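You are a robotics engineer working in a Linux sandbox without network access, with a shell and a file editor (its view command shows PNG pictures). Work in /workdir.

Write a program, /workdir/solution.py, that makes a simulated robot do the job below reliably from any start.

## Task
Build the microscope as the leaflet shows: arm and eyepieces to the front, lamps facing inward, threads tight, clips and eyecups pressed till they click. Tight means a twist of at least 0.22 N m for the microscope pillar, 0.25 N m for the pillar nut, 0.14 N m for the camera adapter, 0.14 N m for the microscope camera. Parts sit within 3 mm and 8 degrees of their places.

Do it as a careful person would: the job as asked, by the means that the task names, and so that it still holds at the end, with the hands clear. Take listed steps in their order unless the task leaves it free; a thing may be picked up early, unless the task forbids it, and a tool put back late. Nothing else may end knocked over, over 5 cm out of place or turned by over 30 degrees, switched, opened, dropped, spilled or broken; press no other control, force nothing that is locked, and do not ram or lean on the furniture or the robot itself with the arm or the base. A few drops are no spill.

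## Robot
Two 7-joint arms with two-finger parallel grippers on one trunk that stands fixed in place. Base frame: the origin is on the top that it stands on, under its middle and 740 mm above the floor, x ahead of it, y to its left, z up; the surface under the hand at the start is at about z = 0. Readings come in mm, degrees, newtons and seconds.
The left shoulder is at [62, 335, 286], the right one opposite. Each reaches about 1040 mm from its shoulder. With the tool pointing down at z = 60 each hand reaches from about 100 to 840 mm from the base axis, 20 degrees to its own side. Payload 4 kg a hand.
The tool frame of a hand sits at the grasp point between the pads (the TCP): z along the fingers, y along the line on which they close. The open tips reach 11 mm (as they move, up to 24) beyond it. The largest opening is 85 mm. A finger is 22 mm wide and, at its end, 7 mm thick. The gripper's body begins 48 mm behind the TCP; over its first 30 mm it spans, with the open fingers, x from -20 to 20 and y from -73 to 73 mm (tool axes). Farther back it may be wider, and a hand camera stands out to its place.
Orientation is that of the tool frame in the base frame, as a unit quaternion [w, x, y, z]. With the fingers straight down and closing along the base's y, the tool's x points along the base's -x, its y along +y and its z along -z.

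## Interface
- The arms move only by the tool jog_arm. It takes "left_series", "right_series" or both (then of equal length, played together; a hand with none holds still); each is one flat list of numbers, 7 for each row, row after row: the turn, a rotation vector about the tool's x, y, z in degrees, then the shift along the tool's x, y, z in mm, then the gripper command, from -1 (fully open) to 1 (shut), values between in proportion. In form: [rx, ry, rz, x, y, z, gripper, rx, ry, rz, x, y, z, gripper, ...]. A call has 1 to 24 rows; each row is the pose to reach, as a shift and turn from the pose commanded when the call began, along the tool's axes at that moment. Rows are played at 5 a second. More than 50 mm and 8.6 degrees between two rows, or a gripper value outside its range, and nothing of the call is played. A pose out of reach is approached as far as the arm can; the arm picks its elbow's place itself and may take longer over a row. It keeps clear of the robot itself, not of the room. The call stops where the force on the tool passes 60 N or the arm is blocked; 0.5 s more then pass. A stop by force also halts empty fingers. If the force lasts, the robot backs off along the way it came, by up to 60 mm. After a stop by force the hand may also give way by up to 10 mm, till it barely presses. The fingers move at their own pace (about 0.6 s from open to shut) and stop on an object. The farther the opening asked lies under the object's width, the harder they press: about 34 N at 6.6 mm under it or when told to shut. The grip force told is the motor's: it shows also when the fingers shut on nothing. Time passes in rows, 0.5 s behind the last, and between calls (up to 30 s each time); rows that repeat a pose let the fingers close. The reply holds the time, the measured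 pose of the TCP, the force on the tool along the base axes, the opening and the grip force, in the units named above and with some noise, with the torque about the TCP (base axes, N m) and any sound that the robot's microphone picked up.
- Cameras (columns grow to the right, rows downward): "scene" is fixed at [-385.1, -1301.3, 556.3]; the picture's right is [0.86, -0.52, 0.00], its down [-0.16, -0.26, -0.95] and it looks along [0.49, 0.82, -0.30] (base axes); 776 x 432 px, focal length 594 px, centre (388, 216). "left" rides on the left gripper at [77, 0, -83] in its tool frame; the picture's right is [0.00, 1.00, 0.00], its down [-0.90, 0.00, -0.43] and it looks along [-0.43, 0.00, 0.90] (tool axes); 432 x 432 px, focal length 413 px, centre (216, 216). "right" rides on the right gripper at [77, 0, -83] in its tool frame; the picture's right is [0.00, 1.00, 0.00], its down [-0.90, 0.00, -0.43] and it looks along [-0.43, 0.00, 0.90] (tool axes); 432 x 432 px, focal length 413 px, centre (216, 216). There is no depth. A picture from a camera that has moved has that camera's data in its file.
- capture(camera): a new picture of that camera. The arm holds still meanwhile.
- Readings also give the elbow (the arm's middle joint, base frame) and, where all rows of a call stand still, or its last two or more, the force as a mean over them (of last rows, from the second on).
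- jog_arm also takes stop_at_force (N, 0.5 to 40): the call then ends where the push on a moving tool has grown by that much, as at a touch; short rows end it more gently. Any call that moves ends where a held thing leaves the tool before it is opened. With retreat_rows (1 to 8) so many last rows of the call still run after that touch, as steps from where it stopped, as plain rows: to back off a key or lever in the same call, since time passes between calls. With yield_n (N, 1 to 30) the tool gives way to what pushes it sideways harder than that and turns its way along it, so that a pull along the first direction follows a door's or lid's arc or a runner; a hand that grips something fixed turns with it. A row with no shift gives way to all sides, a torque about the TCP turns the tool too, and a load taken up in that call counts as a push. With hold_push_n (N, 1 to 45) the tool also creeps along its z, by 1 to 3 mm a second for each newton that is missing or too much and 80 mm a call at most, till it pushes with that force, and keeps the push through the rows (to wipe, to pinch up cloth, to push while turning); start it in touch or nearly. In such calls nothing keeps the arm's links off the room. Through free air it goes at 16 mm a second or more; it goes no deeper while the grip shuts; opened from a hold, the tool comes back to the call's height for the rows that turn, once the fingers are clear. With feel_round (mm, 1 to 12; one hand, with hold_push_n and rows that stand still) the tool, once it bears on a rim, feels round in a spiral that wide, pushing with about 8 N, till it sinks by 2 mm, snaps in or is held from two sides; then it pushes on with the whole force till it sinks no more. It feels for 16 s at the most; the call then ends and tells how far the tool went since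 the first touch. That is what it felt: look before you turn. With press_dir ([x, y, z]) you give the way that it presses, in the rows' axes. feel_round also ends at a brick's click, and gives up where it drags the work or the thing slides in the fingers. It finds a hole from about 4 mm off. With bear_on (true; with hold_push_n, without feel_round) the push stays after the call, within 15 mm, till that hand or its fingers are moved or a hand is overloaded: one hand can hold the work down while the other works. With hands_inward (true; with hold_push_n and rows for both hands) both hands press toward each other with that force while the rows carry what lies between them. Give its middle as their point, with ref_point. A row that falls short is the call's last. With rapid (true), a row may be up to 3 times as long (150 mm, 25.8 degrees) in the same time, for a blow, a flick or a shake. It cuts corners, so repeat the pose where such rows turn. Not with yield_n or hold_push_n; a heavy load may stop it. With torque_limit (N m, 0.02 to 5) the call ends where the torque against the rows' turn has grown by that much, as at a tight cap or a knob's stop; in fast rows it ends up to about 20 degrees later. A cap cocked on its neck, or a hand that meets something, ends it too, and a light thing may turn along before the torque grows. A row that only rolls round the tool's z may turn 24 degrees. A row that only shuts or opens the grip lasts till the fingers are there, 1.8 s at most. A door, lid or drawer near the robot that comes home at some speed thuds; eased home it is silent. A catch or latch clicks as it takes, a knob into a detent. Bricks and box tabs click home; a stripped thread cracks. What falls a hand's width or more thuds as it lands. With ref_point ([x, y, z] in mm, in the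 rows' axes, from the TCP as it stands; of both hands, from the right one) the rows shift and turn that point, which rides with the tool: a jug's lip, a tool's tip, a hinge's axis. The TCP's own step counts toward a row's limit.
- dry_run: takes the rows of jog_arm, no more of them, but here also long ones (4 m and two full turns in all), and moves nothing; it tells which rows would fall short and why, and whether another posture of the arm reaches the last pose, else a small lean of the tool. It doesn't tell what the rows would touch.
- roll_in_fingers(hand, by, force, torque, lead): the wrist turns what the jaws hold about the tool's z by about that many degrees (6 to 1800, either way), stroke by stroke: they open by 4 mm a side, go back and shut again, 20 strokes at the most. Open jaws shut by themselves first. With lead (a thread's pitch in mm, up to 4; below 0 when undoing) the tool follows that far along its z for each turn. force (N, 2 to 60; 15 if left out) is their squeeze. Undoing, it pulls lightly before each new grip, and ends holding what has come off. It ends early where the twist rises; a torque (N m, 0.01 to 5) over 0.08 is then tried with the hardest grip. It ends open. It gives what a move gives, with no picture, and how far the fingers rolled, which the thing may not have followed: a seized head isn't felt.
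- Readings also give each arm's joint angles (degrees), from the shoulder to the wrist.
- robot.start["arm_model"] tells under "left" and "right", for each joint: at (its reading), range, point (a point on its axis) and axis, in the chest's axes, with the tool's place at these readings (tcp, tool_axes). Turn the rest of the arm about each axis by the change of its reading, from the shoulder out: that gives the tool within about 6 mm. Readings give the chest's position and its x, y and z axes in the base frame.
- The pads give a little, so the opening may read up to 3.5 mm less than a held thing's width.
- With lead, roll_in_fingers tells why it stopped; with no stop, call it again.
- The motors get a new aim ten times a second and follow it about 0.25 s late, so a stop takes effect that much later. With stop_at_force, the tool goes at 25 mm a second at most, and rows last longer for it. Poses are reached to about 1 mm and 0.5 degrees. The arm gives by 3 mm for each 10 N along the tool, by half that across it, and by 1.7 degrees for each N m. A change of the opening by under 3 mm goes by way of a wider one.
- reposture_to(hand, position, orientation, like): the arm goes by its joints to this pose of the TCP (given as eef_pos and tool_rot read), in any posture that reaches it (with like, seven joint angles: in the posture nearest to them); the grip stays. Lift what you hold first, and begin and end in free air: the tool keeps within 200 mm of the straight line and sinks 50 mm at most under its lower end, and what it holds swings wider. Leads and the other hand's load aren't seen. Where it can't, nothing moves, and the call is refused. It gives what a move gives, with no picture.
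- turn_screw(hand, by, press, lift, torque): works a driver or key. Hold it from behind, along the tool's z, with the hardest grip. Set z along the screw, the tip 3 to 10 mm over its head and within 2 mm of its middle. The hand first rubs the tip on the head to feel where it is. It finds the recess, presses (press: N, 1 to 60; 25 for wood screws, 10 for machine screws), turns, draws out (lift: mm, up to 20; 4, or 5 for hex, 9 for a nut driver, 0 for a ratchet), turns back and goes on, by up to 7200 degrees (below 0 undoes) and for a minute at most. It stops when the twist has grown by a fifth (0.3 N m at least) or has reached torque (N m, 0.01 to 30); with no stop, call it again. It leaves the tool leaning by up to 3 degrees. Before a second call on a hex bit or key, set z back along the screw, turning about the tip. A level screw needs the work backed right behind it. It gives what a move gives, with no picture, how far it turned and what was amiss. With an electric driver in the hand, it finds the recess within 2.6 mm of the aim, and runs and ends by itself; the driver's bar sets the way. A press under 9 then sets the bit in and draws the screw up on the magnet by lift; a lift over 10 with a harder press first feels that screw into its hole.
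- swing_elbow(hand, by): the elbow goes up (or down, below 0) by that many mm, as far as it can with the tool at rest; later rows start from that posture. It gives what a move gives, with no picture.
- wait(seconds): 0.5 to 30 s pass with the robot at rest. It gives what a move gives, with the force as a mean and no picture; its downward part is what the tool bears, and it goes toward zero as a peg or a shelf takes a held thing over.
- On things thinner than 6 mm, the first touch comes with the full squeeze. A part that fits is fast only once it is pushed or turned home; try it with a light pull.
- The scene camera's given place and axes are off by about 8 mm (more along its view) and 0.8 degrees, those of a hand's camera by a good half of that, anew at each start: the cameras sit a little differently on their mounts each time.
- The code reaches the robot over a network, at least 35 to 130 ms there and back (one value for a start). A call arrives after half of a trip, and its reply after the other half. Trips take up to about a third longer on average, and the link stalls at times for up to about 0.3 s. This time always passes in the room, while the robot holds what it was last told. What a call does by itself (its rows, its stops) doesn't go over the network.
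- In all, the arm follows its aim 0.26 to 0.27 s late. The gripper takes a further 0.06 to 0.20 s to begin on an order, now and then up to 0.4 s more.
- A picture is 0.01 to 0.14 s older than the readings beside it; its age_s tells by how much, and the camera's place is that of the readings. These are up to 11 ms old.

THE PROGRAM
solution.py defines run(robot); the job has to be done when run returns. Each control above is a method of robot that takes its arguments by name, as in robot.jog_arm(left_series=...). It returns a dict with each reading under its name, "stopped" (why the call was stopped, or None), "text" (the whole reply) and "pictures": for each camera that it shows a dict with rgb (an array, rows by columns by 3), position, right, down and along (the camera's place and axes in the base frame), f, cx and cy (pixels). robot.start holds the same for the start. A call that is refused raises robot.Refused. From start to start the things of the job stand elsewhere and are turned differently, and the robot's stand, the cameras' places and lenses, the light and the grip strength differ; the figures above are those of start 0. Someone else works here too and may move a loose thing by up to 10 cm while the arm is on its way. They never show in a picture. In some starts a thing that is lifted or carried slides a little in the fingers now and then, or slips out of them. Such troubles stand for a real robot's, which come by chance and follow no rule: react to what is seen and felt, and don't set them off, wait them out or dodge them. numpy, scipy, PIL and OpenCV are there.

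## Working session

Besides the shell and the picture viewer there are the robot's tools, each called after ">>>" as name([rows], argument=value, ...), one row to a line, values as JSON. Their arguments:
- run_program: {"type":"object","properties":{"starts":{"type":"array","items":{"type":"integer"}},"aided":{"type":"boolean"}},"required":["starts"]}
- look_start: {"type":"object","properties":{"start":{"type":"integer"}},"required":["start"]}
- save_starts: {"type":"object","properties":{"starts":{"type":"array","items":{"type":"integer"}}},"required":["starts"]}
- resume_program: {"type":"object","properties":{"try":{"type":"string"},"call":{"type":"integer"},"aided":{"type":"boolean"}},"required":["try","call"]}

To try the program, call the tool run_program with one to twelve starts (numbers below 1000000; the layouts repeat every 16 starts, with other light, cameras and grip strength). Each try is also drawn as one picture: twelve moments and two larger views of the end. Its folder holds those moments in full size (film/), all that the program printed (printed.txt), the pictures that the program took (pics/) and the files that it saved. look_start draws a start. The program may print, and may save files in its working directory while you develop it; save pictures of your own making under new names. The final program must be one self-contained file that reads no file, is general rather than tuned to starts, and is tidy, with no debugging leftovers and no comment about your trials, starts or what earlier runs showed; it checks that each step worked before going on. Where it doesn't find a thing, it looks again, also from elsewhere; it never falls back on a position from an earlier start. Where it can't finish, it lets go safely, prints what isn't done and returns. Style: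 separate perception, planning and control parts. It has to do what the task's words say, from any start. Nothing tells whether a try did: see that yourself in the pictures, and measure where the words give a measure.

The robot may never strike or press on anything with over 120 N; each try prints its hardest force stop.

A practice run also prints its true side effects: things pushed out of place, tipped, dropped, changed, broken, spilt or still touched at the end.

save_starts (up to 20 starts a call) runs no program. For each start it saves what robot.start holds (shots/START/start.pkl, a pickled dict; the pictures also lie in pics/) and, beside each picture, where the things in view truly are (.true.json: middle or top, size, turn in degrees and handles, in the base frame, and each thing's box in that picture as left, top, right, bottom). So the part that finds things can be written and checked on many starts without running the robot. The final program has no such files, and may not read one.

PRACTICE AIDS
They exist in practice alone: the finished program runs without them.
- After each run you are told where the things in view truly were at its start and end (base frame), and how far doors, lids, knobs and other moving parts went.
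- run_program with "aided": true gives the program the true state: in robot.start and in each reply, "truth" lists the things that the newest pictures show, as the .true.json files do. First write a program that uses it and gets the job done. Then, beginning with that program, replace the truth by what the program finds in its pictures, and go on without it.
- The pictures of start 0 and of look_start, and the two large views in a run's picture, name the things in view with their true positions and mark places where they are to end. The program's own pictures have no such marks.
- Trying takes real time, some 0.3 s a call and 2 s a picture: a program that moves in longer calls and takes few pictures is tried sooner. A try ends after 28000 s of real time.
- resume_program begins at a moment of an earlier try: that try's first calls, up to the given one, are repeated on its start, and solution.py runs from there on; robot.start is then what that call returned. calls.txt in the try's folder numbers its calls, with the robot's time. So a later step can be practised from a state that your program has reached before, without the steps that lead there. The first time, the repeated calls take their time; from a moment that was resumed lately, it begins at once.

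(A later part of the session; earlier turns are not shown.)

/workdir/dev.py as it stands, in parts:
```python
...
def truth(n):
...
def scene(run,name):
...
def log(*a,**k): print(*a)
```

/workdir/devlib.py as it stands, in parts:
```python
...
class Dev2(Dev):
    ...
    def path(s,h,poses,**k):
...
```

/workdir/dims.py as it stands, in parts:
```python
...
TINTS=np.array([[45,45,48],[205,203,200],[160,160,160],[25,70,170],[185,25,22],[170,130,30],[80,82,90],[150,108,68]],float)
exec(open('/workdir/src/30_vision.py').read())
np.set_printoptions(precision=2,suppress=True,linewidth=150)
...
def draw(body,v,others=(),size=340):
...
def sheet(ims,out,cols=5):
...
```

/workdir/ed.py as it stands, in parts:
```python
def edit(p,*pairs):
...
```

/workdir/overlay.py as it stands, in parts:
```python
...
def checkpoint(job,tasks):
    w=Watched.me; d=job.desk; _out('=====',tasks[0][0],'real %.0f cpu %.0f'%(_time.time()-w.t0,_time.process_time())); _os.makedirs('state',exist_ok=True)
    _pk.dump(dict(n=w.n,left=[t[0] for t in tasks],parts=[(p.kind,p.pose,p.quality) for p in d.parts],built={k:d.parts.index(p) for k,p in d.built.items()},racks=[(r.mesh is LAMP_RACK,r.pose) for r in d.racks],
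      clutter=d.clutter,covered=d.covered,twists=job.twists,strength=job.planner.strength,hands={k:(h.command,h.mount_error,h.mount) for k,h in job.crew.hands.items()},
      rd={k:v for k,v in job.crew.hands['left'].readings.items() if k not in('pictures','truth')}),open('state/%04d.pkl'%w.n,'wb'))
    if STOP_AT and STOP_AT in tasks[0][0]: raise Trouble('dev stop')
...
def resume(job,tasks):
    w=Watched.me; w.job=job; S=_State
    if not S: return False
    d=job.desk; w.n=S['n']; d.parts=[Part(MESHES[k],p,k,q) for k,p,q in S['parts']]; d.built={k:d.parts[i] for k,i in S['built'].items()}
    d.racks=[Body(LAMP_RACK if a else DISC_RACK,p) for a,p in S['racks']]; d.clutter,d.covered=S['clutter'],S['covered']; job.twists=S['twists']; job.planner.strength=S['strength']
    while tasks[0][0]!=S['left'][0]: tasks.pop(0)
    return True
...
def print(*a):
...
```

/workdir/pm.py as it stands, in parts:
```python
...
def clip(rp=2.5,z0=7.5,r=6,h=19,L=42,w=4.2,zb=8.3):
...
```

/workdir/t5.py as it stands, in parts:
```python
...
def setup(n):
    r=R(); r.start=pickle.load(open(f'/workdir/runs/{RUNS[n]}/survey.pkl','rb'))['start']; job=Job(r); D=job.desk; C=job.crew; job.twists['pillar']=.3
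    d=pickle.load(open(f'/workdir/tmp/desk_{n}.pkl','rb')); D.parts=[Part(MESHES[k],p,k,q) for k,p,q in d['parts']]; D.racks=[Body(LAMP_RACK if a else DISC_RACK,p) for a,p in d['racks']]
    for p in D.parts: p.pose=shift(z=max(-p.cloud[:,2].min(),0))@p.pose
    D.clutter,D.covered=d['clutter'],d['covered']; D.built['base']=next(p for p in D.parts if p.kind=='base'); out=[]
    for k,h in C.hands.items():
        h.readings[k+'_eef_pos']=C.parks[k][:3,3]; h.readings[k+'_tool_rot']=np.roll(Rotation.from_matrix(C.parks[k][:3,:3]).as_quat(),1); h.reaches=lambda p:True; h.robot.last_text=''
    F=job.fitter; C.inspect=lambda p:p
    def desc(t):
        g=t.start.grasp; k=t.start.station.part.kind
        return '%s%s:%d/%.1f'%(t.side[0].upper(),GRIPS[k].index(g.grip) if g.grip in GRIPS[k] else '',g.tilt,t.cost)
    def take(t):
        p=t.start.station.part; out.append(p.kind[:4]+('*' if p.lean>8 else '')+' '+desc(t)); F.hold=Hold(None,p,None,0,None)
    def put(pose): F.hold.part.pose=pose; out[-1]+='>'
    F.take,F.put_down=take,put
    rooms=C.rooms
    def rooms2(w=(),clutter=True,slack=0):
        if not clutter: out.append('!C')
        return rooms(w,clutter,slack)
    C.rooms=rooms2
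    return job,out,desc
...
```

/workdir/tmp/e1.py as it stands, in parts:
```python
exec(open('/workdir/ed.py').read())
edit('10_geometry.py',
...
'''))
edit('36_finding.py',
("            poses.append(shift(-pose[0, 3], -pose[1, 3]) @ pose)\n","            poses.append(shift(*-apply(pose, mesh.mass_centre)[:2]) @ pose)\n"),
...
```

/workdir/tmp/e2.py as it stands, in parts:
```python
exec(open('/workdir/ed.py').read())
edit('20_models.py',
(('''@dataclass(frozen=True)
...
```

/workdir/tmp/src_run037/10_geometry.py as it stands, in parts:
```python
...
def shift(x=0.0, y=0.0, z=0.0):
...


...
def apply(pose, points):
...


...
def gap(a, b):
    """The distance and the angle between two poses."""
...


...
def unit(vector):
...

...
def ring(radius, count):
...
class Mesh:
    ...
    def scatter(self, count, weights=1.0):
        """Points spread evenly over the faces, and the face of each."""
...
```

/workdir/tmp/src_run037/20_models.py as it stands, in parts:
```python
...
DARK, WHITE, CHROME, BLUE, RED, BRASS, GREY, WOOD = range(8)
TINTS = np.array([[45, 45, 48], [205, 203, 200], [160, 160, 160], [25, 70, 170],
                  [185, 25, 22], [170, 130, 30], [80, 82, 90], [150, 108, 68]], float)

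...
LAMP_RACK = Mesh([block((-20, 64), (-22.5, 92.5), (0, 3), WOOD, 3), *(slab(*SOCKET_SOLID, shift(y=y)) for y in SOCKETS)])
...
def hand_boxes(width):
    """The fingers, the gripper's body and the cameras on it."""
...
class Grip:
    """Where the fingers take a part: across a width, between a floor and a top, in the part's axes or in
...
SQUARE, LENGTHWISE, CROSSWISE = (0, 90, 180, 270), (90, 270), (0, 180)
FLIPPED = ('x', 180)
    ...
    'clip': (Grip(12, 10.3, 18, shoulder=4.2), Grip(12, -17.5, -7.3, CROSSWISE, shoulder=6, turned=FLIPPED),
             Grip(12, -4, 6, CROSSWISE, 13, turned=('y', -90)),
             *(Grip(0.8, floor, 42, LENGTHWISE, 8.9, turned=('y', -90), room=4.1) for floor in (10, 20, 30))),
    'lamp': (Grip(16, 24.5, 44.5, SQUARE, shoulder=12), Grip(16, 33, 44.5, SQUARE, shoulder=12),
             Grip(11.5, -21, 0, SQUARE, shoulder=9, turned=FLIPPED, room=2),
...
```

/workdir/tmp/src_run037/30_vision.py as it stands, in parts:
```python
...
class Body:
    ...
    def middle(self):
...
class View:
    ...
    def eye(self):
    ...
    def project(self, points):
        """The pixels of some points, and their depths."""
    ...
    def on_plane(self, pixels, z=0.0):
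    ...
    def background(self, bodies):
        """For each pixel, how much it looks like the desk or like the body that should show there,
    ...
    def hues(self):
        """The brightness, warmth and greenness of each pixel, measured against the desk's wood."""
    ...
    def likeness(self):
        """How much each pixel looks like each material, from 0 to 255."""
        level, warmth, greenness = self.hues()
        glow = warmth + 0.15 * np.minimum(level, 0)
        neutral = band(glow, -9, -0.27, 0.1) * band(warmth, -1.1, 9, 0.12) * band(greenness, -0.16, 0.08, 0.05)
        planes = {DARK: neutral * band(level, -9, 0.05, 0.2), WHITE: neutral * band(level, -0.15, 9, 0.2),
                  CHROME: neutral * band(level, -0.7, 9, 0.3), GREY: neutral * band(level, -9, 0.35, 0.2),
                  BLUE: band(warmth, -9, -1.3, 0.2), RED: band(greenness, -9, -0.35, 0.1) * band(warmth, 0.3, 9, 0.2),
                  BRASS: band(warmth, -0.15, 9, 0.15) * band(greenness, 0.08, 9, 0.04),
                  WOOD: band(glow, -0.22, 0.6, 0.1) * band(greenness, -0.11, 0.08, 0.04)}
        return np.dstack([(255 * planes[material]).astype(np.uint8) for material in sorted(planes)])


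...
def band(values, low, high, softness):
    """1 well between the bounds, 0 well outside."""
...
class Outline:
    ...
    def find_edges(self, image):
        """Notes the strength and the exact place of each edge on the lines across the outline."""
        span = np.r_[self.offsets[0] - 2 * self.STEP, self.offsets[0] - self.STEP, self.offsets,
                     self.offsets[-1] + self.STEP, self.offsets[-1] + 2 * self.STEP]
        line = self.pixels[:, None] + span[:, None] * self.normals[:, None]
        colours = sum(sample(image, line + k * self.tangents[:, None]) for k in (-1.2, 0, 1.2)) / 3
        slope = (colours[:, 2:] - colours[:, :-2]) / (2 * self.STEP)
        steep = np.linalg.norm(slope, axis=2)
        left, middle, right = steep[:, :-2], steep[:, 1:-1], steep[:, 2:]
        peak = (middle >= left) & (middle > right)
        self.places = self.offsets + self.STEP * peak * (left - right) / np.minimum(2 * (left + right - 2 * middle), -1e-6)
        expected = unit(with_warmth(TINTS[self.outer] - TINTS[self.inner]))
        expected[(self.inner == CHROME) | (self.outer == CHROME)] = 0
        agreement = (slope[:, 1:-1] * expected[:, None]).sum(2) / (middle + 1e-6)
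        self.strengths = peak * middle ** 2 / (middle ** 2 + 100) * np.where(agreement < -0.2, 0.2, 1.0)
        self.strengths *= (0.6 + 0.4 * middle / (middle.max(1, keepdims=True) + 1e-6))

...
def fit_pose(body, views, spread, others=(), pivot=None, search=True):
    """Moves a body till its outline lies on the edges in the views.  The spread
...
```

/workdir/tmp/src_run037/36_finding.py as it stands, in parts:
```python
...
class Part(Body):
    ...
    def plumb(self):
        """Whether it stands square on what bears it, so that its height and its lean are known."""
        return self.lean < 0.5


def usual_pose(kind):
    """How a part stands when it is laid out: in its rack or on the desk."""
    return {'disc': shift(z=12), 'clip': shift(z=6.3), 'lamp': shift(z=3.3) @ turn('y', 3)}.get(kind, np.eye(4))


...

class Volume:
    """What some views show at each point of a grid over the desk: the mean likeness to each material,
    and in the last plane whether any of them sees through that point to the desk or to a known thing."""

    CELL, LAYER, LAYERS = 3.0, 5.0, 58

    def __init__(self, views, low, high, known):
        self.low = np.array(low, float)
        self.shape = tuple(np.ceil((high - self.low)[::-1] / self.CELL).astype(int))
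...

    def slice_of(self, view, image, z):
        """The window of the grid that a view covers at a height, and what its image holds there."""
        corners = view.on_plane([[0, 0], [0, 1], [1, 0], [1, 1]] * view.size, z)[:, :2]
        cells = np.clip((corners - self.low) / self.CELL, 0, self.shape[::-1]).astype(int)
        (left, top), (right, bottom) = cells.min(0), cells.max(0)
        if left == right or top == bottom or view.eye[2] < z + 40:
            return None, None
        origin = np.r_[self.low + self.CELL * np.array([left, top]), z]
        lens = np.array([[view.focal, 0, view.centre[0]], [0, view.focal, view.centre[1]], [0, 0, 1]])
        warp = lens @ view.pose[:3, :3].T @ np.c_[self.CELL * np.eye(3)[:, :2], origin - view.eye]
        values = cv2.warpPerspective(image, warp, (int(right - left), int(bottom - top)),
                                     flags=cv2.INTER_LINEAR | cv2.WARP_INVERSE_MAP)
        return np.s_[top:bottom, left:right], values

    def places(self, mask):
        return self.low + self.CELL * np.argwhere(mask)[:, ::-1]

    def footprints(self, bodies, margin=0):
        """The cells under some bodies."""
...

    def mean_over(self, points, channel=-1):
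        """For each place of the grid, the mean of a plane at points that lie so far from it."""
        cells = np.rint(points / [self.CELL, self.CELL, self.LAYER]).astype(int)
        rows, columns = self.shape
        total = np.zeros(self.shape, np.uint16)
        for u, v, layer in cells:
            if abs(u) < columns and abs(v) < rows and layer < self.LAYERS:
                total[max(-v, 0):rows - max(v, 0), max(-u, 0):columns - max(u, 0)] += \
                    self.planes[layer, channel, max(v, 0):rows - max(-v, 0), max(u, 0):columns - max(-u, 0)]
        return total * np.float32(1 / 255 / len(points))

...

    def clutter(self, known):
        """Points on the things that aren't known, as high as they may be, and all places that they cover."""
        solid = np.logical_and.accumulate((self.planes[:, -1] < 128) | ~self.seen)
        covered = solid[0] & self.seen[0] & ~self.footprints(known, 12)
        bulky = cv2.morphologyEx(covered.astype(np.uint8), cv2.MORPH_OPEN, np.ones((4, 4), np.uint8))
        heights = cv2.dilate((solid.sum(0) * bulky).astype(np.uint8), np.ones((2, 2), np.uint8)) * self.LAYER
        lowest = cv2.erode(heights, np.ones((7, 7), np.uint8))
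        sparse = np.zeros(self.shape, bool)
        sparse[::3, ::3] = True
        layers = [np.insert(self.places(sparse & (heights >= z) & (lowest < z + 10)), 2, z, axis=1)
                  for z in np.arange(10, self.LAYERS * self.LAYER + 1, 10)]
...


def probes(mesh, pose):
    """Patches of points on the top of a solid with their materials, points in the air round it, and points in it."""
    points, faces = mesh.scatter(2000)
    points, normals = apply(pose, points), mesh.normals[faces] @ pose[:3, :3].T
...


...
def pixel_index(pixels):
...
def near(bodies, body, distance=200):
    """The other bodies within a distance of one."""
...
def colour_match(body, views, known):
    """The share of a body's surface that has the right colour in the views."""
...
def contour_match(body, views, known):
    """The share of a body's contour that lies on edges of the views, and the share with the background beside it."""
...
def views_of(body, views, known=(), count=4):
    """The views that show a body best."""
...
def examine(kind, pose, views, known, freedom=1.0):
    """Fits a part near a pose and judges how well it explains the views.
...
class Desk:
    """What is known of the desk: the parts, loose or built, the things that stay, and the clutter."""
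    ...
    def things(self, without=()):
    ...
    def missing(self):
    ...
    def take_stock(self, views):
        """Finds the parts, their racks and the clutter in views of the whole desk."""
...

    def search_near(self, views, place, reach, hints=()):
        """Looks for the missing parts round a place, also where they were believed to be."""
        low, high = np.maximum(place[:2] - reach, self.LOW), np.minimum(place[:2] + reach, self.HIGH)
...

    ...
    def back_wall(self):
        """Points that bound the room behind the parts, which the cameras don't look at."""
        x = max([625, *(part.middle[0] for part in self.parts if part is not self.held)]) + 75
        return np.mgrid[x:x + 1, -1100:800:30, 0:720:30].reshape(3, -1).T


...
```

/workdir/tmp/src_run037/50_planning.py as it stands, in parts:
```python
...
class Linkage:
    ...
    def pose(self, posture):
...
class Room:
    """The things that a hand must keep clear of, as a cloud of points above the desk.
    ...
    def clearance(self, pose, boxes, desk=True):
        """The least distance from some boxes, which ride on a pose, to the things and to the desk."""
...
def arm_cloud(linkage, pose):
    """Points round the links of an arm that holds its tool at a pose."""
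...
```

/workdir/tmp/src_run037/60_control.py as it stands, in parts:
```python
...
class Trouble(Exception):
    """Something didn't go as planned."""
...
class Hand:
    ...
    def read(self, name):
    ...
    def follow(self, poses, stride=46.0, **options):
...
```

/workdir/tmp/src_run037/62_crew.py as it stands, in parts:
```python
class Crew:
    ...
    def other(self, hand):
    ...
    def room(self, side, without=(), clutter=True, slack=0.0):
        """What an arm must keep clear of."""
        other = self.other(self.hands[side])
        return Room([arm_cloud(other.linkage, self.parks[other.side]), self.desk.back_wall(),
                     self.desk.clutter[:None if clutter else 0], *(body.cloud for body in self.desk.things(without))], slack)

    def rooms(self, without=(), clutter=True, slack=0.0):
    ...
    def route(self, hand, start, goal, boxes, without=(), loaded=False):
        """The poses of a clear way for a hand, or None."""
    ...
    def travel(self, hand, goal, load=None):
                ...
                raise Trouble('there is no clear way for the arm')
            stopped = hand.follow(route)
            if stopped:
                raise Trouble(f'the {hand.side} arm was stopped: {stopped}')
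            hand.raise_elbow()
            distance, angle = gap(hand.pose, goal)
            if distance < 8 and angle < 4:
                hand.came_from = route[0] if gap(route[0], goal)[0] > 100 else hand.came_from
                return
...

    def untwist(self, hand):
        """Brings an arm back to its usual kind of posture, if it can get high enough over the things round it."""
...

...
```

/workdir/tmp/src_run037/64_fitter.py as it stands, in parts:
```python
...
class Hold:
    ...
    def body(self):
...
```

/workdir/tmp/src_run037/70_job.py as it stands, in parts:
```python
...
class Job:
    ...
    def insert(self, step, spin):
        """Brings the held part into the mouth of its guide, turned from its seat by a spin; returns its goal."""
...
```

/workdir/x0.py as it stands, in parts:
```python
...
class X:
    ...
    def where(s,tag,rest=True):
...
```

View /workdir/tmp/a.png

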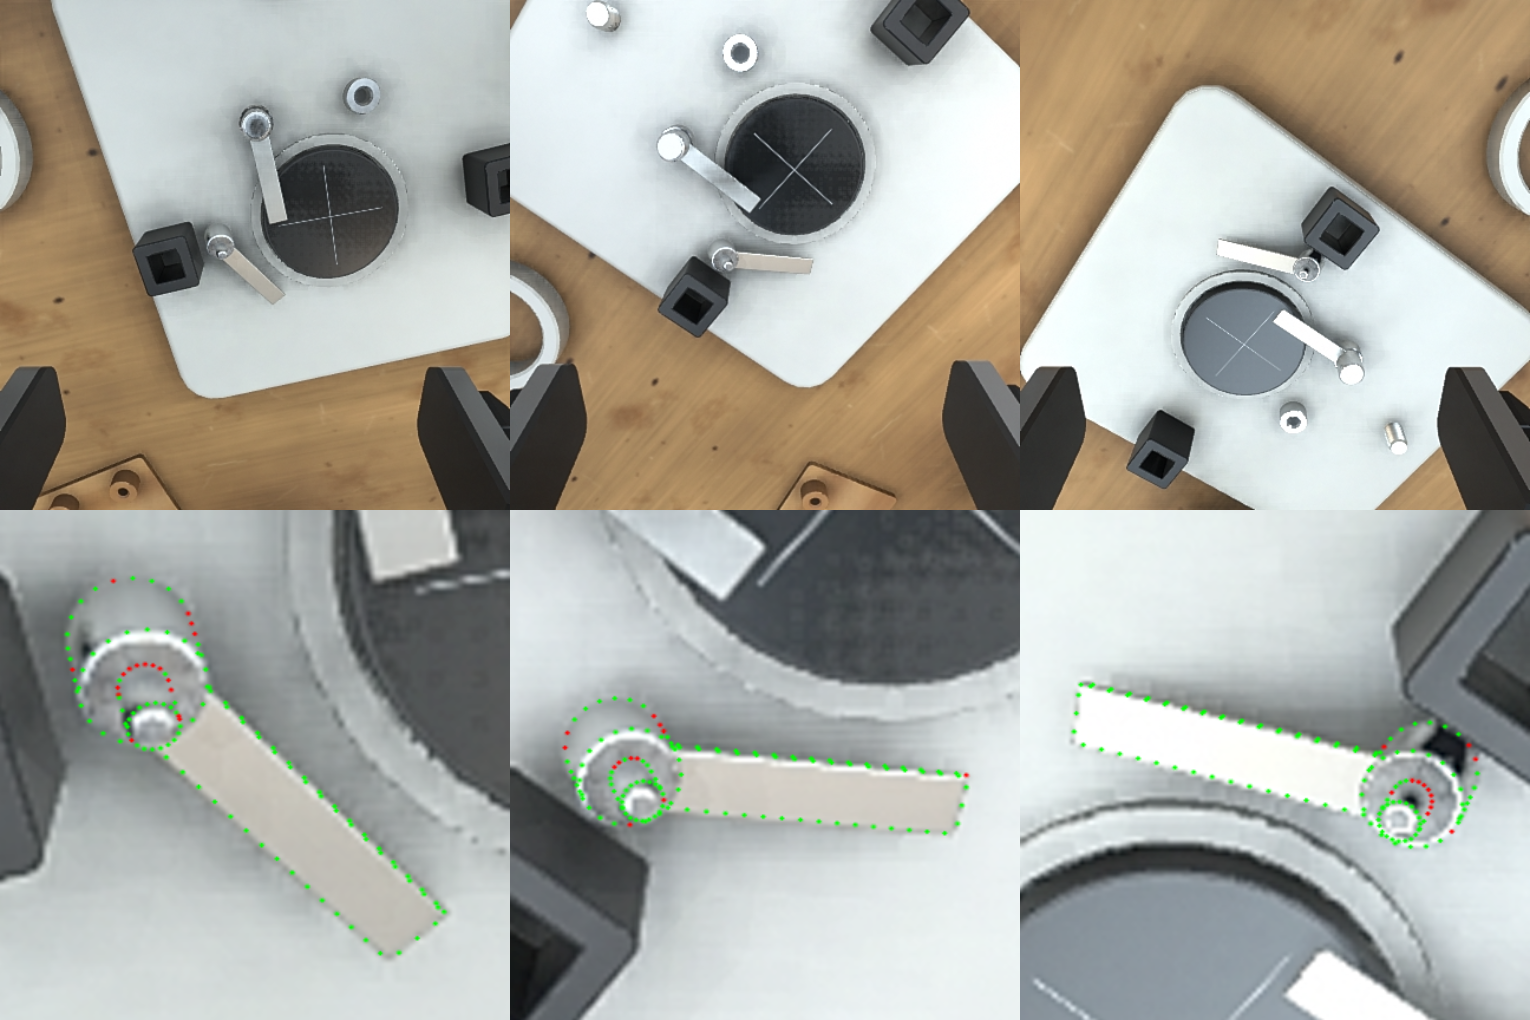

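```bash
cd /workdir; export OMP_NUM_THREADS=1; cat ed.py; cat > tmp/e.py <<'EOF'
exec(open('/workdir/ed.py').read())
edit('36_finding.py',
(('class Volume:','    def slice_of(self'),'''class Grid:
    """Square cells between two corners of the desk."""

    CELL = 3.0

    def __init__(self, low, high):
        self.low = np.array(low, float)
        self.shape = tuple(np.ceil((high - self.low)[::-1] / self.CELL).astype(int))

    def slices(self, views, images, known, z):
        """For each view, the window of the grid that it covers at a height, and what its image holds there
        where no known thing is in the way."""
        for view, image in zip(views, images):
            corners = view.on_plane([[0, 0], [0, 1], [1, 0], [1, 1]] * view.size, z)[:, :2]
            cells = np.clip((corners - self.low) / self.CELL, 0, self.shape[::-1]).astype(int)
            (left, top), (right, bottom) = cells.min(0), cells.max(0)
            if left < right and top < bottom and view.eye[2] > z + 40:
                origin = np.r_[self.low + self.CELL * np.array([left, top]), z]
                lens = np.array([[view.focal, 0, view.centre[0]], [0, view.focal, view.centre[1]], [0, 0, 1]])
                warp = lens @ view.pose[:3, :3].T @ np.c_[self.CELL * np.eye(3)[:, :2], origin - view.eye]
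                shown = cv2.copyTo(image, (view.background(known)[1] < z + 4).astype(np.uint8))
                yield np.s_[top:bottom, left:right], cv2.warpPerspective(
                    shown, warp, (int(right - left), int(bottom - top)), flags=cv2.INTER_LINEAR | cv2.WARP_INVERSE_MAP)

'''),
(('    def slice_of(self','    def places(self, mask)'),''),
('''    def mean_over(self, points, channel=-1):''','''
class Clutter(Grid):
    """The things in some views that aren't known: how high they may be, and the cells that they cover.
    The views vote, since a thing may look like the desk from some sides."""

    LAYER, LAYERS = 10, 29

    def __init__(self, views, low, high, known):
        super().__init__(low, high)
        images = [self.strange_pixels(view, known) for view in views]
        shares = []
        for layer in range(self.LAYERS):
            votes = np.ones((*self.shape, 3), np.float32)
            for window, values in self.slices(views, images, known, layer * self.LAYER):
                votes[window] += values
            shares.append(votes[..., 1] / votes[..., 2])
            if layer == 0:
                strange, seen = votes[..., 0] > 0.7 * votes[..., 2], votes[..., 2] > 200
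        foreign = seen & ~self.footprints(known, 12)
        bulky = morphed(foreign & (shares[0] > 0.45), cv2.MORPH_OPEN, 2)
        balance = np.cumsum(np.array(shares) - 0.75, axis=0)
        self.heights = ((balance.argmax(0) + 1) * self.LAYER * (bulky & (balance.max(0) > 0))).astype(np.float32)
        self.covered = morphed(bulky | strange & foreign, cv2.MORPH_CLOSE, 22) | ~seen

    @staticmethod
    def strange_pixels(view, known):
        """Three masks: the pixels that nothing known explains, the large patches of them, and all pixels."""
        clear, heights = view.background(known)
        strange = (clear < 128) & (heights == 0)
        patches = morphed(morphed(strange, cv2.MORPH_OPEN, 4), cv2.MORPH_CLOSE, 20)
        return 255 * np.dstack([strange, patches, np.ones_like(strange)]).astype(np.uint8)

    def points(self, steepness=np.inf):
        """Points on the things, if their sides rise no more steeply than that."""
        inside = cv2.distanceTransform((self.heights > 0).astype(np.uint8), cv2.DIST_L2, 3) * self.CELL
        heights = np.minimum(self.heights, steepness * (inside + 1))
        lowest = cv2.erode(heights, np.ones((7, 7), np.uint8))
        sparse = np.zeros(self.shape, bool)
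        sparse[::3, ::3] = True
        return np.vstack([np.insert(self.places(sparse & (heights >= z) & (lowest < z + self.LAYER)), 2, z, axis=1)
                          for z in self.LAYER * np.arange(1, self.LAYERS + 1)])


def morphed(mask, operation, radius):
    brush = cv2.getStructuringElement(cv2.MORPH_ELLIPSE, (2 * radius + 1,) * 2)
    return cv2.morphologyEx(mask.astype(np.uint8), operation, brush) > 0


class Volume(Grid):
    """What some views show at each point of a grid over the desk: the mean likeness to each material,
    and in the last plane whether any of them sees through that point to the desk or to a known thing."""

    LAYER, LAYERS = 5.0, 50

    def __init__(self, views, low, high, known):
        super().__init__(low, high)
        self.planes = np.zeros((self.LAYERS, WOOD + 1, *self.shape), np.uint8)
        clears = [view.background(known)[0] for view in views]
        images = [np.dstack([view.likeness[..., :WOOD], np.full_like(clear, 255), clear]) for view, clear in zip(views, clears)]
        for layer, planes in enumerate(self.planes):
            total, clear = np.zeros((*self.shape, WOOD + 1), np.uint16), planes[-1]
            for window, values in self.slices(views, images, known, layer * self.LAYER):
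                total[window] += values[..., :-1]
                clear[window] = np.maximum(clear[window], values[..., -1])
            planes[:WOOD] = (total[..., :-1] * (255 / np.maximum(total[..., -1:], 330, dtype=np.float32))).transpose(2, 0, 1)

    def mean_over(self, points, channel=-1):'''),
(('''
    def clutter(self, known):''','''

def probes('''),''),
)
EOF
python3 tmp/e.py; grep -n "clutter" src/*.py
```

```text
def edit(p,*pairs):
    p='/workdir/src/'+p; s=open(p).read()
    for a,b in pairs:
        if isinstance(a,tuple):
            assert s.count(a[0])==1,(p,a[0],s.count(a[0])); i=s.index(a[0]); j=s.index(a[1],i+1) if a[1] else len(s); s=s[:i]+b+s[j:]
        else:
            assert s.count(a)==1,(p,a,s.count(a)); s=s.replace(a,b)
    open(p,'w').write(s)
src/36_finding.py:401:    """What is known of the desk: the parts, loose or built, the things that stay, and the clutter."""
src/36_finding.py:411:        self.clutter, self.covered = np.zeros((0, 3)), np.zeros((0, 2))
src/36_finding.py:424:        """Finds the parts, their racks and the clutter in views of the whole desk."""
src/36_finding.py:433:        clutter, self.covered = Volume(views, self.LOW, self.HIGH, self.things()).clutter(self.things())
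src/36_finding.py:434:        self.clutter = clutter[clutter[:, 0] > 110]
src/62_crew.py:29:    def room(self, side, without=(), clutter=True, slack=0.0):
src/62_crew.py:33:                     self.desk.clutter[:None if clutter else 0], *(body.cloud for body in self.desk.things(without))], slack)
src/62_crew.py:35:    def rooms(self, without=(), clutter=True, slack=0.0):
src/62_crew.py:36:        return {side: self.room(side, without, clutter, slack) for side in self.hands}
src/62_crew.py:56:        routers = (Router(hand.linkage, self.room(hand.side, without, clutter), boxes, start, goal) for clutter in (True, False))
src/62_crew.py:100:        points = np.vstack([self.desk.clutter, *(part.cloud for part in self.desk.parts)])
src/64_fitter.py:80:            transfer = transfer or self.workable(plan, self.crew.rooms([part], clutter=False, slack=slack))
src/64_fitter.py:216:        return plan(self.crew.rooms()) or plan(self.crew.rooms(clutter=False, slack=1.0))
```

```bash
cd /workdir; export OMP_NUM_THREADS=1; cat > tmp/e.py <<'EOF'
exec(open('/workdir/ed.py').read())
edit('36_finding.py',
(('    def points(self, steepness=np.inf):','''

def morphed'''),'''    def points(self, trimmed_near=()):
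        """Points on the things.  Near some bodies, their sides are taken to slope as a card's on its stand."""
        slopes = 2 * (cv2.distanceTransform((self.heights > 0).astype(np.uint8), cv2.DIST_L2, 3) * self.CELL - 12)
        heights = np.where(self.footprints(trimmed_near, 150), np.minimum(self.heights, slopes), self.heights)
        lowest = cv2.erode(heights, np.ones((7, 7), np.uint8))
        sparse = np.zeros(self.shape, bool)
        sparse[::3, ::3] = True
        points = np.vstack([np.insert(self.places(sparse & (heights >= z) & (lowest < z + self.LAYER)), 2, z, axis=1)
                            for z in self.LAYER * np.arange(1, self.LAYERS + 1)])
        return points[points[:, 0] > self.FRONT]
'''),
('''    LAYER, LAYERS = 10, 29
''','''    LAYER, LAYERS = 10, 29
    FRONT = 110         # what shows before this line is the robot's stand, or the floor
'''),
('''        self.clutter, self.covered = np.zeros((0, 3)), np.zeros((0, 2))
''','''        self.clutter = self.least_clutter = self.bumps = np.zeros((0, 3))
        self.covered = np.zeros((0, 2))
'''),
(('        clutter, self.covered = Volume(','\n    def search_near'),'''        clutter = Clutter(views, self.LOW, self.HIGH, self.things())
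        self.clutter, self.least_clutter = clutter.points(), clutter.points(self.parts)
        self.covered = clutter.places(clutter.covered)
'''),
('max([625, *','max([590, *'),
)
edit('62_crew.py',
('''        return Room([arm_cloud(other.linkage, self.parks[other.side]), self.desk.back_wall(),
                     self.desk.clutter[:None if clutter else 0], *(body.cloud for body in self.desk.things(without))], slack)
''','''        return Room([arm_cloud(other.linkage, self.parks[other.side]), desk.back_wall(), desk.bumps,
                     desk.clutter if wary else desk.least_clutter, *(body.cloud for body in desk.things(without))], slack)
'''),
('        other = self.other(self.hands[side])\n','        desk, other = self.desk, self.other(self.hands[side])\n'),
('def room(self, side, without=(), clutter=True, slack=0.0)','def room(self, side, without=(), wary=True, slack=0.0)'),
('def rooms(self, without=(), clutter=True, slack=0.0)','def rooms(self, without=(), wary=True, slack=0.0)'),
('self.room(side, without, clutter, slack) for side','self.room(side, without, wary, slack) for side'),
('self.room(hand.side, without, clutter), boxes, start, goal) for clutter in (True, False))','self.room(hand.side, without, wary), boxes, start, goal) for wary in (True, False))'),
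('''            stopped = hand.follow(route)
            if stopped:
                raise Trouble(f'the {hand.side} arm was stopped: {stopped}')
''','''            stopped = hand.follow(route)
            if stopped and 'held thing' in stopped:
                raise Trouble('the part has slipped out of the fingers')
            if stopped or np.linalg.norm(hand.read('ft_force')) > 25:
                self.back_out(hand, route)
                raise Trouble(f'the {hand.side} arm has met something')
'''),
('''    def untwist(self, hand):''','''    def back_out(self, hand, route):
        """Notes that something is in the way where a hand is, and takes it back along its route."""
        reached = min(range(len(route)), key=lambda index: np.dot(gap(route[index], hand.pose), [1, 3]))
        bumps = apply(hand.pose, hand_boxes(hand.width)[-4:].mean(2))
        log('bump', hand.side, hand.pose[:3, 3], hand.pose[:3, 2], hand.read('ft_force'), reached, len(route))  #DEV
        hand.follow([hand.pose, *route[max(reached - 1, 0)::-1]], 25)
        if Room([bumps]).clearance(hand.pose, hand_boxes(85)) > 10:
            self.desk.bumps = np.vstack([self.desk.bumps, bumps])

    def untwist(self, hand):'''),
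)
edit('64_fitter.py',('[part], clutter=False, slack=slack','[part], wary=False, slack=slack'),('rooms(clutter=False, slack=1.0)','rooms(wary=False, slack=1.0)'))
edit('20_models.py',
('''             Grip(12, -4, 6, CROSSWISE, 13, turned=('y', -90)),
''','''             Grip(12, -4, 6, CROSSWISE, 13, turned=('y', -90)),
             Grip(7.6, 6.3, 11, CROSSWISE, -20), Grip(7.6, -11.5, -6.8, CROSSWISE, -20, turned=FLIPPED),
'''))
EOF
python3 tmp/e.py; sed -i 's/clutter=d.clutter,/clutter=d.clutter,least=d.least_clutter,/' overlay.py; sed -i "s/d.clutter,d.covered=S\['clutter'\],S\['covered'\];/d.clutter,d.covered,d.least_clutter=S['clutter'],S['covered'],S['least'];/" overlay.py
cat > t3.py <<'EOF'
exec(open('/workdir/dev.py').read())
LATEST={int(r.split('start')[1])%16:os.path.basename(r) for r in sorted(glob.glob('/workdir/runs/03[67]_*'))}
def first_scene(run): return scene(run,sorted(glob.glob(f'/workdir/runs/{run}/keep/s*.pkl'))[0].split('/')[-1][:-4])
if 't3' in sys.argv[0]:
  for n in map(int,sys.argv[1:]):
    V=first_scene(LATEST[n])[0]; T=truth(n); t=time.time()
    D=Desk([np.array([62,335,286]),np.array([62,-335,286])]); D.take_stock(V); F=D.parts
    def tag(q):
        nr=min(T,key=lambda e:np.linalg.norm(q.middle[:2]-e[1][:2])); d=np.linalg.norm(q.middle[:2]-nr[1][:2])
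        return '%s %.2f'%(q.kind,q.quality)+(' L%d z%.1f'%(q.lean,q.pose[2,3]) if q.lean>5 else '')+((('' if d<3 else ' d%d'%d) if nr[0]==q.kind else ' ON-'+nr[0]) if d<30 else ' (%d,%d)'%tuple(q.middle[:2]))
    print(n,'%.0fs'%(time.time()-t),list(D.missing()),len(D.racks),len(D.clutter),' | '.join(tag(q) for q in F if q.quality<.48 or 'ON-' in tag(q) or ' d' in tag(q) or ' L' in tag(q)),flush=True)
    pickle.dump(dict(parts=[(q.kind,q.pose,q.quality) for q in F],racks=[(r.mesh is LAMP_RACK,r.pose) for r in D.racks],clutter=D.clutter,least=D.least_clutter,covered=D.covered),open(f'/workdir/tmp/desk_{n}.pkl','wb'))
EOF
sed -i "s/D.clutter,D.covered=d\['clutter'\],d\['covered'\];/D.clutter,D.covered,D.least_clutter=d['clutter'],d['covered'],d['least'];/; s/def rooms2(w=(),clutter=True,slack=0):/def rooms2(w=(),wary=True,slack=0):/; s/if not clutter: out/if not wary: out/; s/return rooms(w,clutter,slack)/return rooms(w,wary,slack)/" t5.py
(timeout 550 python3 t3.py 0 1 2 3 4 5 6 7 15 > tmp/t3a.txt 2>&1 &) ; timeout 550 python3 t3.py 8 9 10 11 12 13 14 > tmp/t3b.txt 2>&1; sleep 15; cat tmp/t3a.txt tmp/t3b.txt
```

```text
0 26s [] 2 14585 lamp 0.55 L90 z11.2
1 14s [] 2 19745 
2 13s [] 2 16026 
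3 26s [] 2 15025 relay 0.44 L95 z12.2 (304,448)
4 15s [] 2 16430 
5 26s [] 2 17401 clip 0.86 L14 z2.8
6 13s [] 2 16467 
7 28s [] 2 18768 clip 0.66 L90 z6.1
15 11s [] 2 17194 
8 27s [] 2 17603 clip 0.63 L90 z9.1
9 39s [] 2 16882 lamp 0.62 L89 z11.3
10 27s [] 2 16945 lamp 0.53 L90 z10.6
11 14s [] 2 15947 
12 37s [] 2 16243 clip 0.69 L93 z6.9 (241,85) | lamp 0.53 L92 z11.7 (414,299)
13 31s [] 2 15957 clip 0.73 L94 z7.3 | lamp 0.58 L89 z11.3
14 26s [] 2 17761 clip 0.70 L89 z6.0
```

```bash
cd /workdir; export OMP_NUM_THREADS=1; cat > tmp/relay.py <<'EOF'
exec(open('/workdir/t3.py').read())
ims=[]; data=[]
for r in sorted(glob.glob('/workdir/runs/03[567]_*')):
    r=os.path.basename(r); n=int(r.split('start')[1])%16
    V,parts,racks=first_scene(r); known=[p for p in parts if p.kind!='relay']
    t=[e for e in truth(n) if e[0]=='relay']; pos=t[0][1] if t else {2:(42,-216),6:(134,-178)}[n]
    p=examine('relay',shift(*pos[:2]),V,known); vs=views_of(p,V,known)
    if not vs: continue
    fit=fit_pose(p,vs,[1,1,0,0,0,0],near(known,p))
    print(r,n,'q %.2f'%p.quality,'sup %.2f'%fit.support,'edged,free',contour_match(p,vs,known).round(2),'col %.2f'%colour_match(p,vs,known),len(vs))
    if p.quality<.5 and len(ims)<40:
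        ims+=([cv2.resize(draw(p,v),(200,200)) for v in vs]+[np.zeros((200,200,3),np.uint8)]*4)[:4]
    for v in vs:
        pts,f=p.mesh.scatter(300); P=apply(p.pose,pts); w=(unit(v.eye-P)*p.mesh.normals[f]).sum(1); m=(w>.2)&(p.mesh.materials[f]==BRASS)&(pts[:,2]<24)&(pts[:,2]>3)&v.inside(v.project(P)[0])
        if m.sum()>3: data.append([np.median(h[pixel_index(v.project(P[m])[0])]) for h in v.hues()])
sheet(ims,cols=8); print(np.percentile(data,[5,25,50,75,95],axis=0))
EOF
python3 tmp/relay.py
```

```text
035_start64 0 q 0.61 sup 0.78 edged,free [0.71 1.  ] col 0.67 4
035_start65 1 q 0.59 sup 0.76 edged,free [0.7 1. ] col 0.65 4
035_start66 2 q 0.54 sup 0.73 edged,free [0.66 1.  ] col 0.61 3
035_start67 3 q 0.57 sup 0.73 edged,free [0.64 1.  ] col 0.69 4
035_start68 4 q 0.52 sup 0.67 edged,free [0.63 1.  ] col 0.64 4
035_start69 5 q 0.55 sup 0.67 edged,free [0.66 1.  ] col 0.68 4
035_start70 6 q 0.50 sup 0.66 edged,free [0.58 1.  ] col 0.64 4
035_start71 7 q 0.60 sup 0.71 edged,free [0.67 0.98] col 0.77 4
035_start72 8 q 0.62 sup 0.79 edged,free [0.71 1.  ] col 0.69 3
035_start73 9 q 0.65 sup 0.78 edged,free [0.72 1.  ] col 0.76 4
036_start74 10 q 0.59 sup 0.73 edged,free [0.68 1.  ] col 0.70 4
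036_start75 11 q 0.63 sup 0.77 edged,free [0.71 1.  ] col 0.72 4
036_start76 12 q 0.51 sup 0.71 edged,free [0.64 1.  ] col 0.57 2
036_start77 13 q 0.60 sup 0.74 edged,free [0.65 1.  ] col 0.74 4
036_start78 14 q 0.64 sup 0.78 edged,free [0.73 1.  ] col 0.72 4
036_start79 15 q 0.53 sup 0.73 edged,free [0.65 1.  ] col 0.60 4
036_start80 0 q 0.60 sup 0.77 edged,free [0.69 1.  ] col 0.68 4
036_start81 1 q 0.61 sup 0.79 edged,free [0.73 1.  ] col 0.65 4
036_start82 2 q 0.56 sup 0.73 edged,free [0.67 1.  ] col 0.65 3
036_start83 3 q 0.44 sup 0.56 edged,free [0.53 1.  ] col 0.66 4
037_start84 4 q 0.58 sup 0.72 edged,free [0.69 1.  ] col 0.69 4
037_start85 5 q 0.57 sup 0.72 edged,free [0.67 1.  ] col 0.68 4
037_start86 6 q 0.55 sup 0.73 edged,free [0.63 1.  ] col 0.66 4
037_start87 7 q 0.56 sup 0.66 edged,free [0.64 1.  ] col 0.75 4
037_start88 8 q 0.63 sup 0.78 edged,free [0.71 1.  ] col 0.71 3
037_start89 9 q 0.63 sup 0.75 edged,free [0.69 1.  ] col 0.76 4
037_start90 10 q 0.54 sup 0.66 edged,free [0.63 1.  ] col 0.70 4
037_start91 11 q 0.67 sup 0.79 edged,free [0.74 1.  ] col 0.75 4
037_start92 12 q 0.55 sup 0.76 edged,free [0.67 1.  ] col 0.60 2
037_start93 13 q 0.62 sup 0.77 edged,free [0.69 1.  ] col 0.74 4
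[[-0.94  0.84  0.24]
 [-0.89  0.97  0.29]
 [-0.85  1.1   0.31]
 [-0.79  1.2   0.36]
 [-0.58  1.33  0.41]]
```

View /workdir/tmp/a.png

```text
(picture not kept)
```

```bash
cd /workdir; export OMP_NUM_THREADS=1; sed -i 's/\[170, 130, 30\]/[120, 76, 10]/' src/20_models.py; python3 tmp/relay.py | awk '{print $1,$4,$6,$(NF-1)}' | head -30 | column -c 200; grep -n "sorted(pool" -B2 -A10 src/36_finding.py
```

```text
472-            pool += [polished(part, views, known) if fallen and rank < 4 * count and part.quality > 0.15 else part
473-                     for rank, part in enumerate(found)]
474:        for part in sorted(pool, key=lambda part: -part.quality * part.mesh.radius ** 0.1 * (1 if part.lean < 135 else 0.8)):
475-            rivals = self.loose() + [other for other in [*self.built.values(), *self.mistakes] if other.kind == part.kind]
476-            if (part.quality > least + 0.12 * (part.kind == 'clip') and self.missing()[part.kind]
477-                    and not any(overlap(part, other) for other in near(rivals, part, 100))):
478-                self.parts.append(part)
479-                if part.kind == 'base':
480-                    self.built['base'] = part
481-                elif hints and not part.plumb:
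482-                    part.pose = grounded(part, views, known)
483-
484-    def racks_of(self, kind):bash: column: command not found
```

```bash
cd /workdir; export OMP_NUM_THREADS=1; python3 tmp/relay.py | awk '{printf "%s %s %s %s; ", substr($1,10),$4,$6,$(NF-1)}'; python3 - <<'EOF'
exec(open('/workdir/t3.py').read())
data=[];rim=[]
for r in sorted(glob.glob('/workdir/runs/03[67]_*')):
    r=os.path.basename(r); V,parts,racks=first_scene(r); known=[p for p in parts if p.kind!='relay']
    for p in parts:
      if p.kind=='relay' and p.plumb:
        for v in views_of(p,V,known):
            H=v.hues(); data.append([h[pixel_index(v.project(apply(p.pose,[[0,0,26]]))[0])][0] for h in H])
            rim.append([np.median(h[pixel_index(v.project(apply(p.pose,[[*q,26] for q in ring(8.7,12)]))[0].clip(0,431))]) for h in H])
print(); print(np.percentile(data,[5,25,50,75,95],axis=0)); print(np.percentile(rim,[5,25,50,75,95],axis=0))
EOF
```

```text
64 0.51 0.70 0.67; 65 0.48 0.66 0.66; 66 0.42 0.62 0.61; 67 0.48 0.65 0.70; 68 0.47 0.62 0.64; 69 0.49 0.62 0.68; 70 0.39 0.58 0.64; 71 0.42 0.58 0.77; 72 0.57 0.75 0.68; 73 0.51 0.67 0.77; 74 0.49 0.65 0.70; 75 0.51 0.68 0.73; 76 0.36 0.57 0.56; 77 0.53 0.69 0.74; 78 0.50 0.67 0.72; 79 0.46 0.67 0.60; 80 0.58 0.75 0.68; 81 0.50 0.69 0.65; 82 0.43 0.62 0.65; 83 0.39 0.52 0.65; 84 0.54 0.68 0.69; 85 0.46 0.62 0.69; 86 0.48 0.67 0.66; 87 0.43 0.55 0.75; 88 0.50 0.68 0.71; 89 0.45 0.62 0.76; 90 0.48 0.62 0.71; 91 0.52 0.68 0.74; 92 0.36 0.58 0.60; 93 0.59 0.74 0.74;    0.84;    0.97;    1.1;    1.2;    1.32; 
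[[-0.66 -1.1  -0.2 ]
 [-0.59 -1.03 -0.18]
 [-0.52 -0.96 -0.17]
 [-0.07 -0.8  -0.1 ]
 [ 0.05 -0.73 -0.09]]
[[ 0.   -0.11  0.07]
 [ 0.13 -0.02  0.11]
 [ 0.21  0.06  0.13]
 [ 0.28  0.12  0.14]
 [ 0.37  0.17  0.16]]
```

```bash
cd /workdir; export OMP_NUM_THREADS=1; sed -i 's/\[120, 76, 10\]/[170, 130, 30]/' src/20_models.py; cat > tmp/e.py <<'EOF'
exec(open('/workdir/ed.py').read())
edit('30_vision.py',
("        expected[(self.inner == CHROME) | (self.outer == CHROME)] = 0\n","        expected[np.isin(self.inner, SHINY) | np.isin(self.outer, SHINY)] = 0\n"),
("band(greenness, -0.16, 0.08, 0.05)","band(greenness, -0.23, 0.08, 0.05)"))
edit('20_models.py',("TINTS = np","SHINY = CHROME, BRASS\nTINTS = np"))
edit('36_finding.py',
("        for part in sorted(pool, key=lambda part: -part.quality * part.mesh.radius ** 0.1 * (1 if part.lean < 135 else 0.8)):\n",
 "        for part in sorted(pool, key=lambda part: -part.plausibility):\n"),
('''        return self.lean < 0.5
''','''        return self.lean < 0.5

    @property
    def plausibility(self):
        """The quality, with a preference for large and for upright parts."""
        return self.quality * self.mesh.radius ** 0.1 * (1 - self.lean / 800)
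'''))
EOF
python3 tmp/e.py; python3 tmp/relay.py | awk '{printf "%s %s %s %s; ", substr($1,10),$4,$6,$(NF-1)}'; echo
(timeout 550 python3 t3.py 0 1 2 3 4 5 6 7 15 > tmp/t3a.txt 2>&1 &) ; timeout 550 python3 t3.py 8 9 10 11 12 13 14 > tmp/t3b.txt 2>&1; sleep 5; cat tmp/t3a.txt tmp/t3b.txt
```

```text
64 0.65 0.78 0.76; 65 0.65 0.76 0.79; 66 0.60 0.73 0.75; 67 0.63 0.74 0.80; 68 0.58 0.70 0.69; 69 0.58 0.67 0.76; 70 0.54 0.67 0.75; 71 0.61 0.71 0.82; 72 0.69 0.80 0.80; 73 0.69 0.79 0.81; 74 0.64 0.74 0.81; 75 0.69 0.78 0.83; 76 0.60 0.73 0.72; 77 0.65 0.76 0.81; 78 0.69 0.78 0.82; 79 0.59 0.73 0.73; 80 0.68 0.80 0.78; 81 0.70 0.80 0.80; 82 0.62 0.73 0.78; 83 0.47 0.57 0.74; 84 0.63 0.73 0.74; 85 0.62 0.73 0.77; 86 0.63 0.75 0.78; 87 0.58 0.66 0.81; 88 0.68 0.78 0.82; 89 0.65 0.75 0.80; 90 0.58 0.67 0.79; 91 0.71 0.80 0.84; 92 0.64 0.76 0.76; 93 0.68 0.79 0.81;    0.84;    0.97;    1.1;    1.21;    1.33; 
0 30s [] 2 14585 lamp 0.55 L90 z11.2
1 13s [] 2 19745 
2 13s [] 2 16026 
3 23s [] 2 15777 relay 0.47
4 23s [] 2 16430 
5 28s [] 2 17401 clip 0.86 L14 z2.8
6 14s [] 2 16467 
7 32s [] 2 18768 clip 0.66 L90 z6.1
15 14s [] 2 17194 
8 31s [] 2 17603 clip 0.63 L90 z9.1
9 37s [] 2 16882 lamp 0.62 L89 z11.3
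10 24s [] 2 16945 lamp 0.53 L90 z10.6
11 15s [] 2 15947 
12 40s [] 2 16243 clip 0.69 L93 z6.9 (241,85) | lamp 0.53 L92 z11.7 (414,299)
13 36s [] 2 15957 clip 0.73 L94 z7.3 | lamp 0.58 L89 z11.3
14 27s [] 2 17761 clip 0.70 L89 z6.0
```

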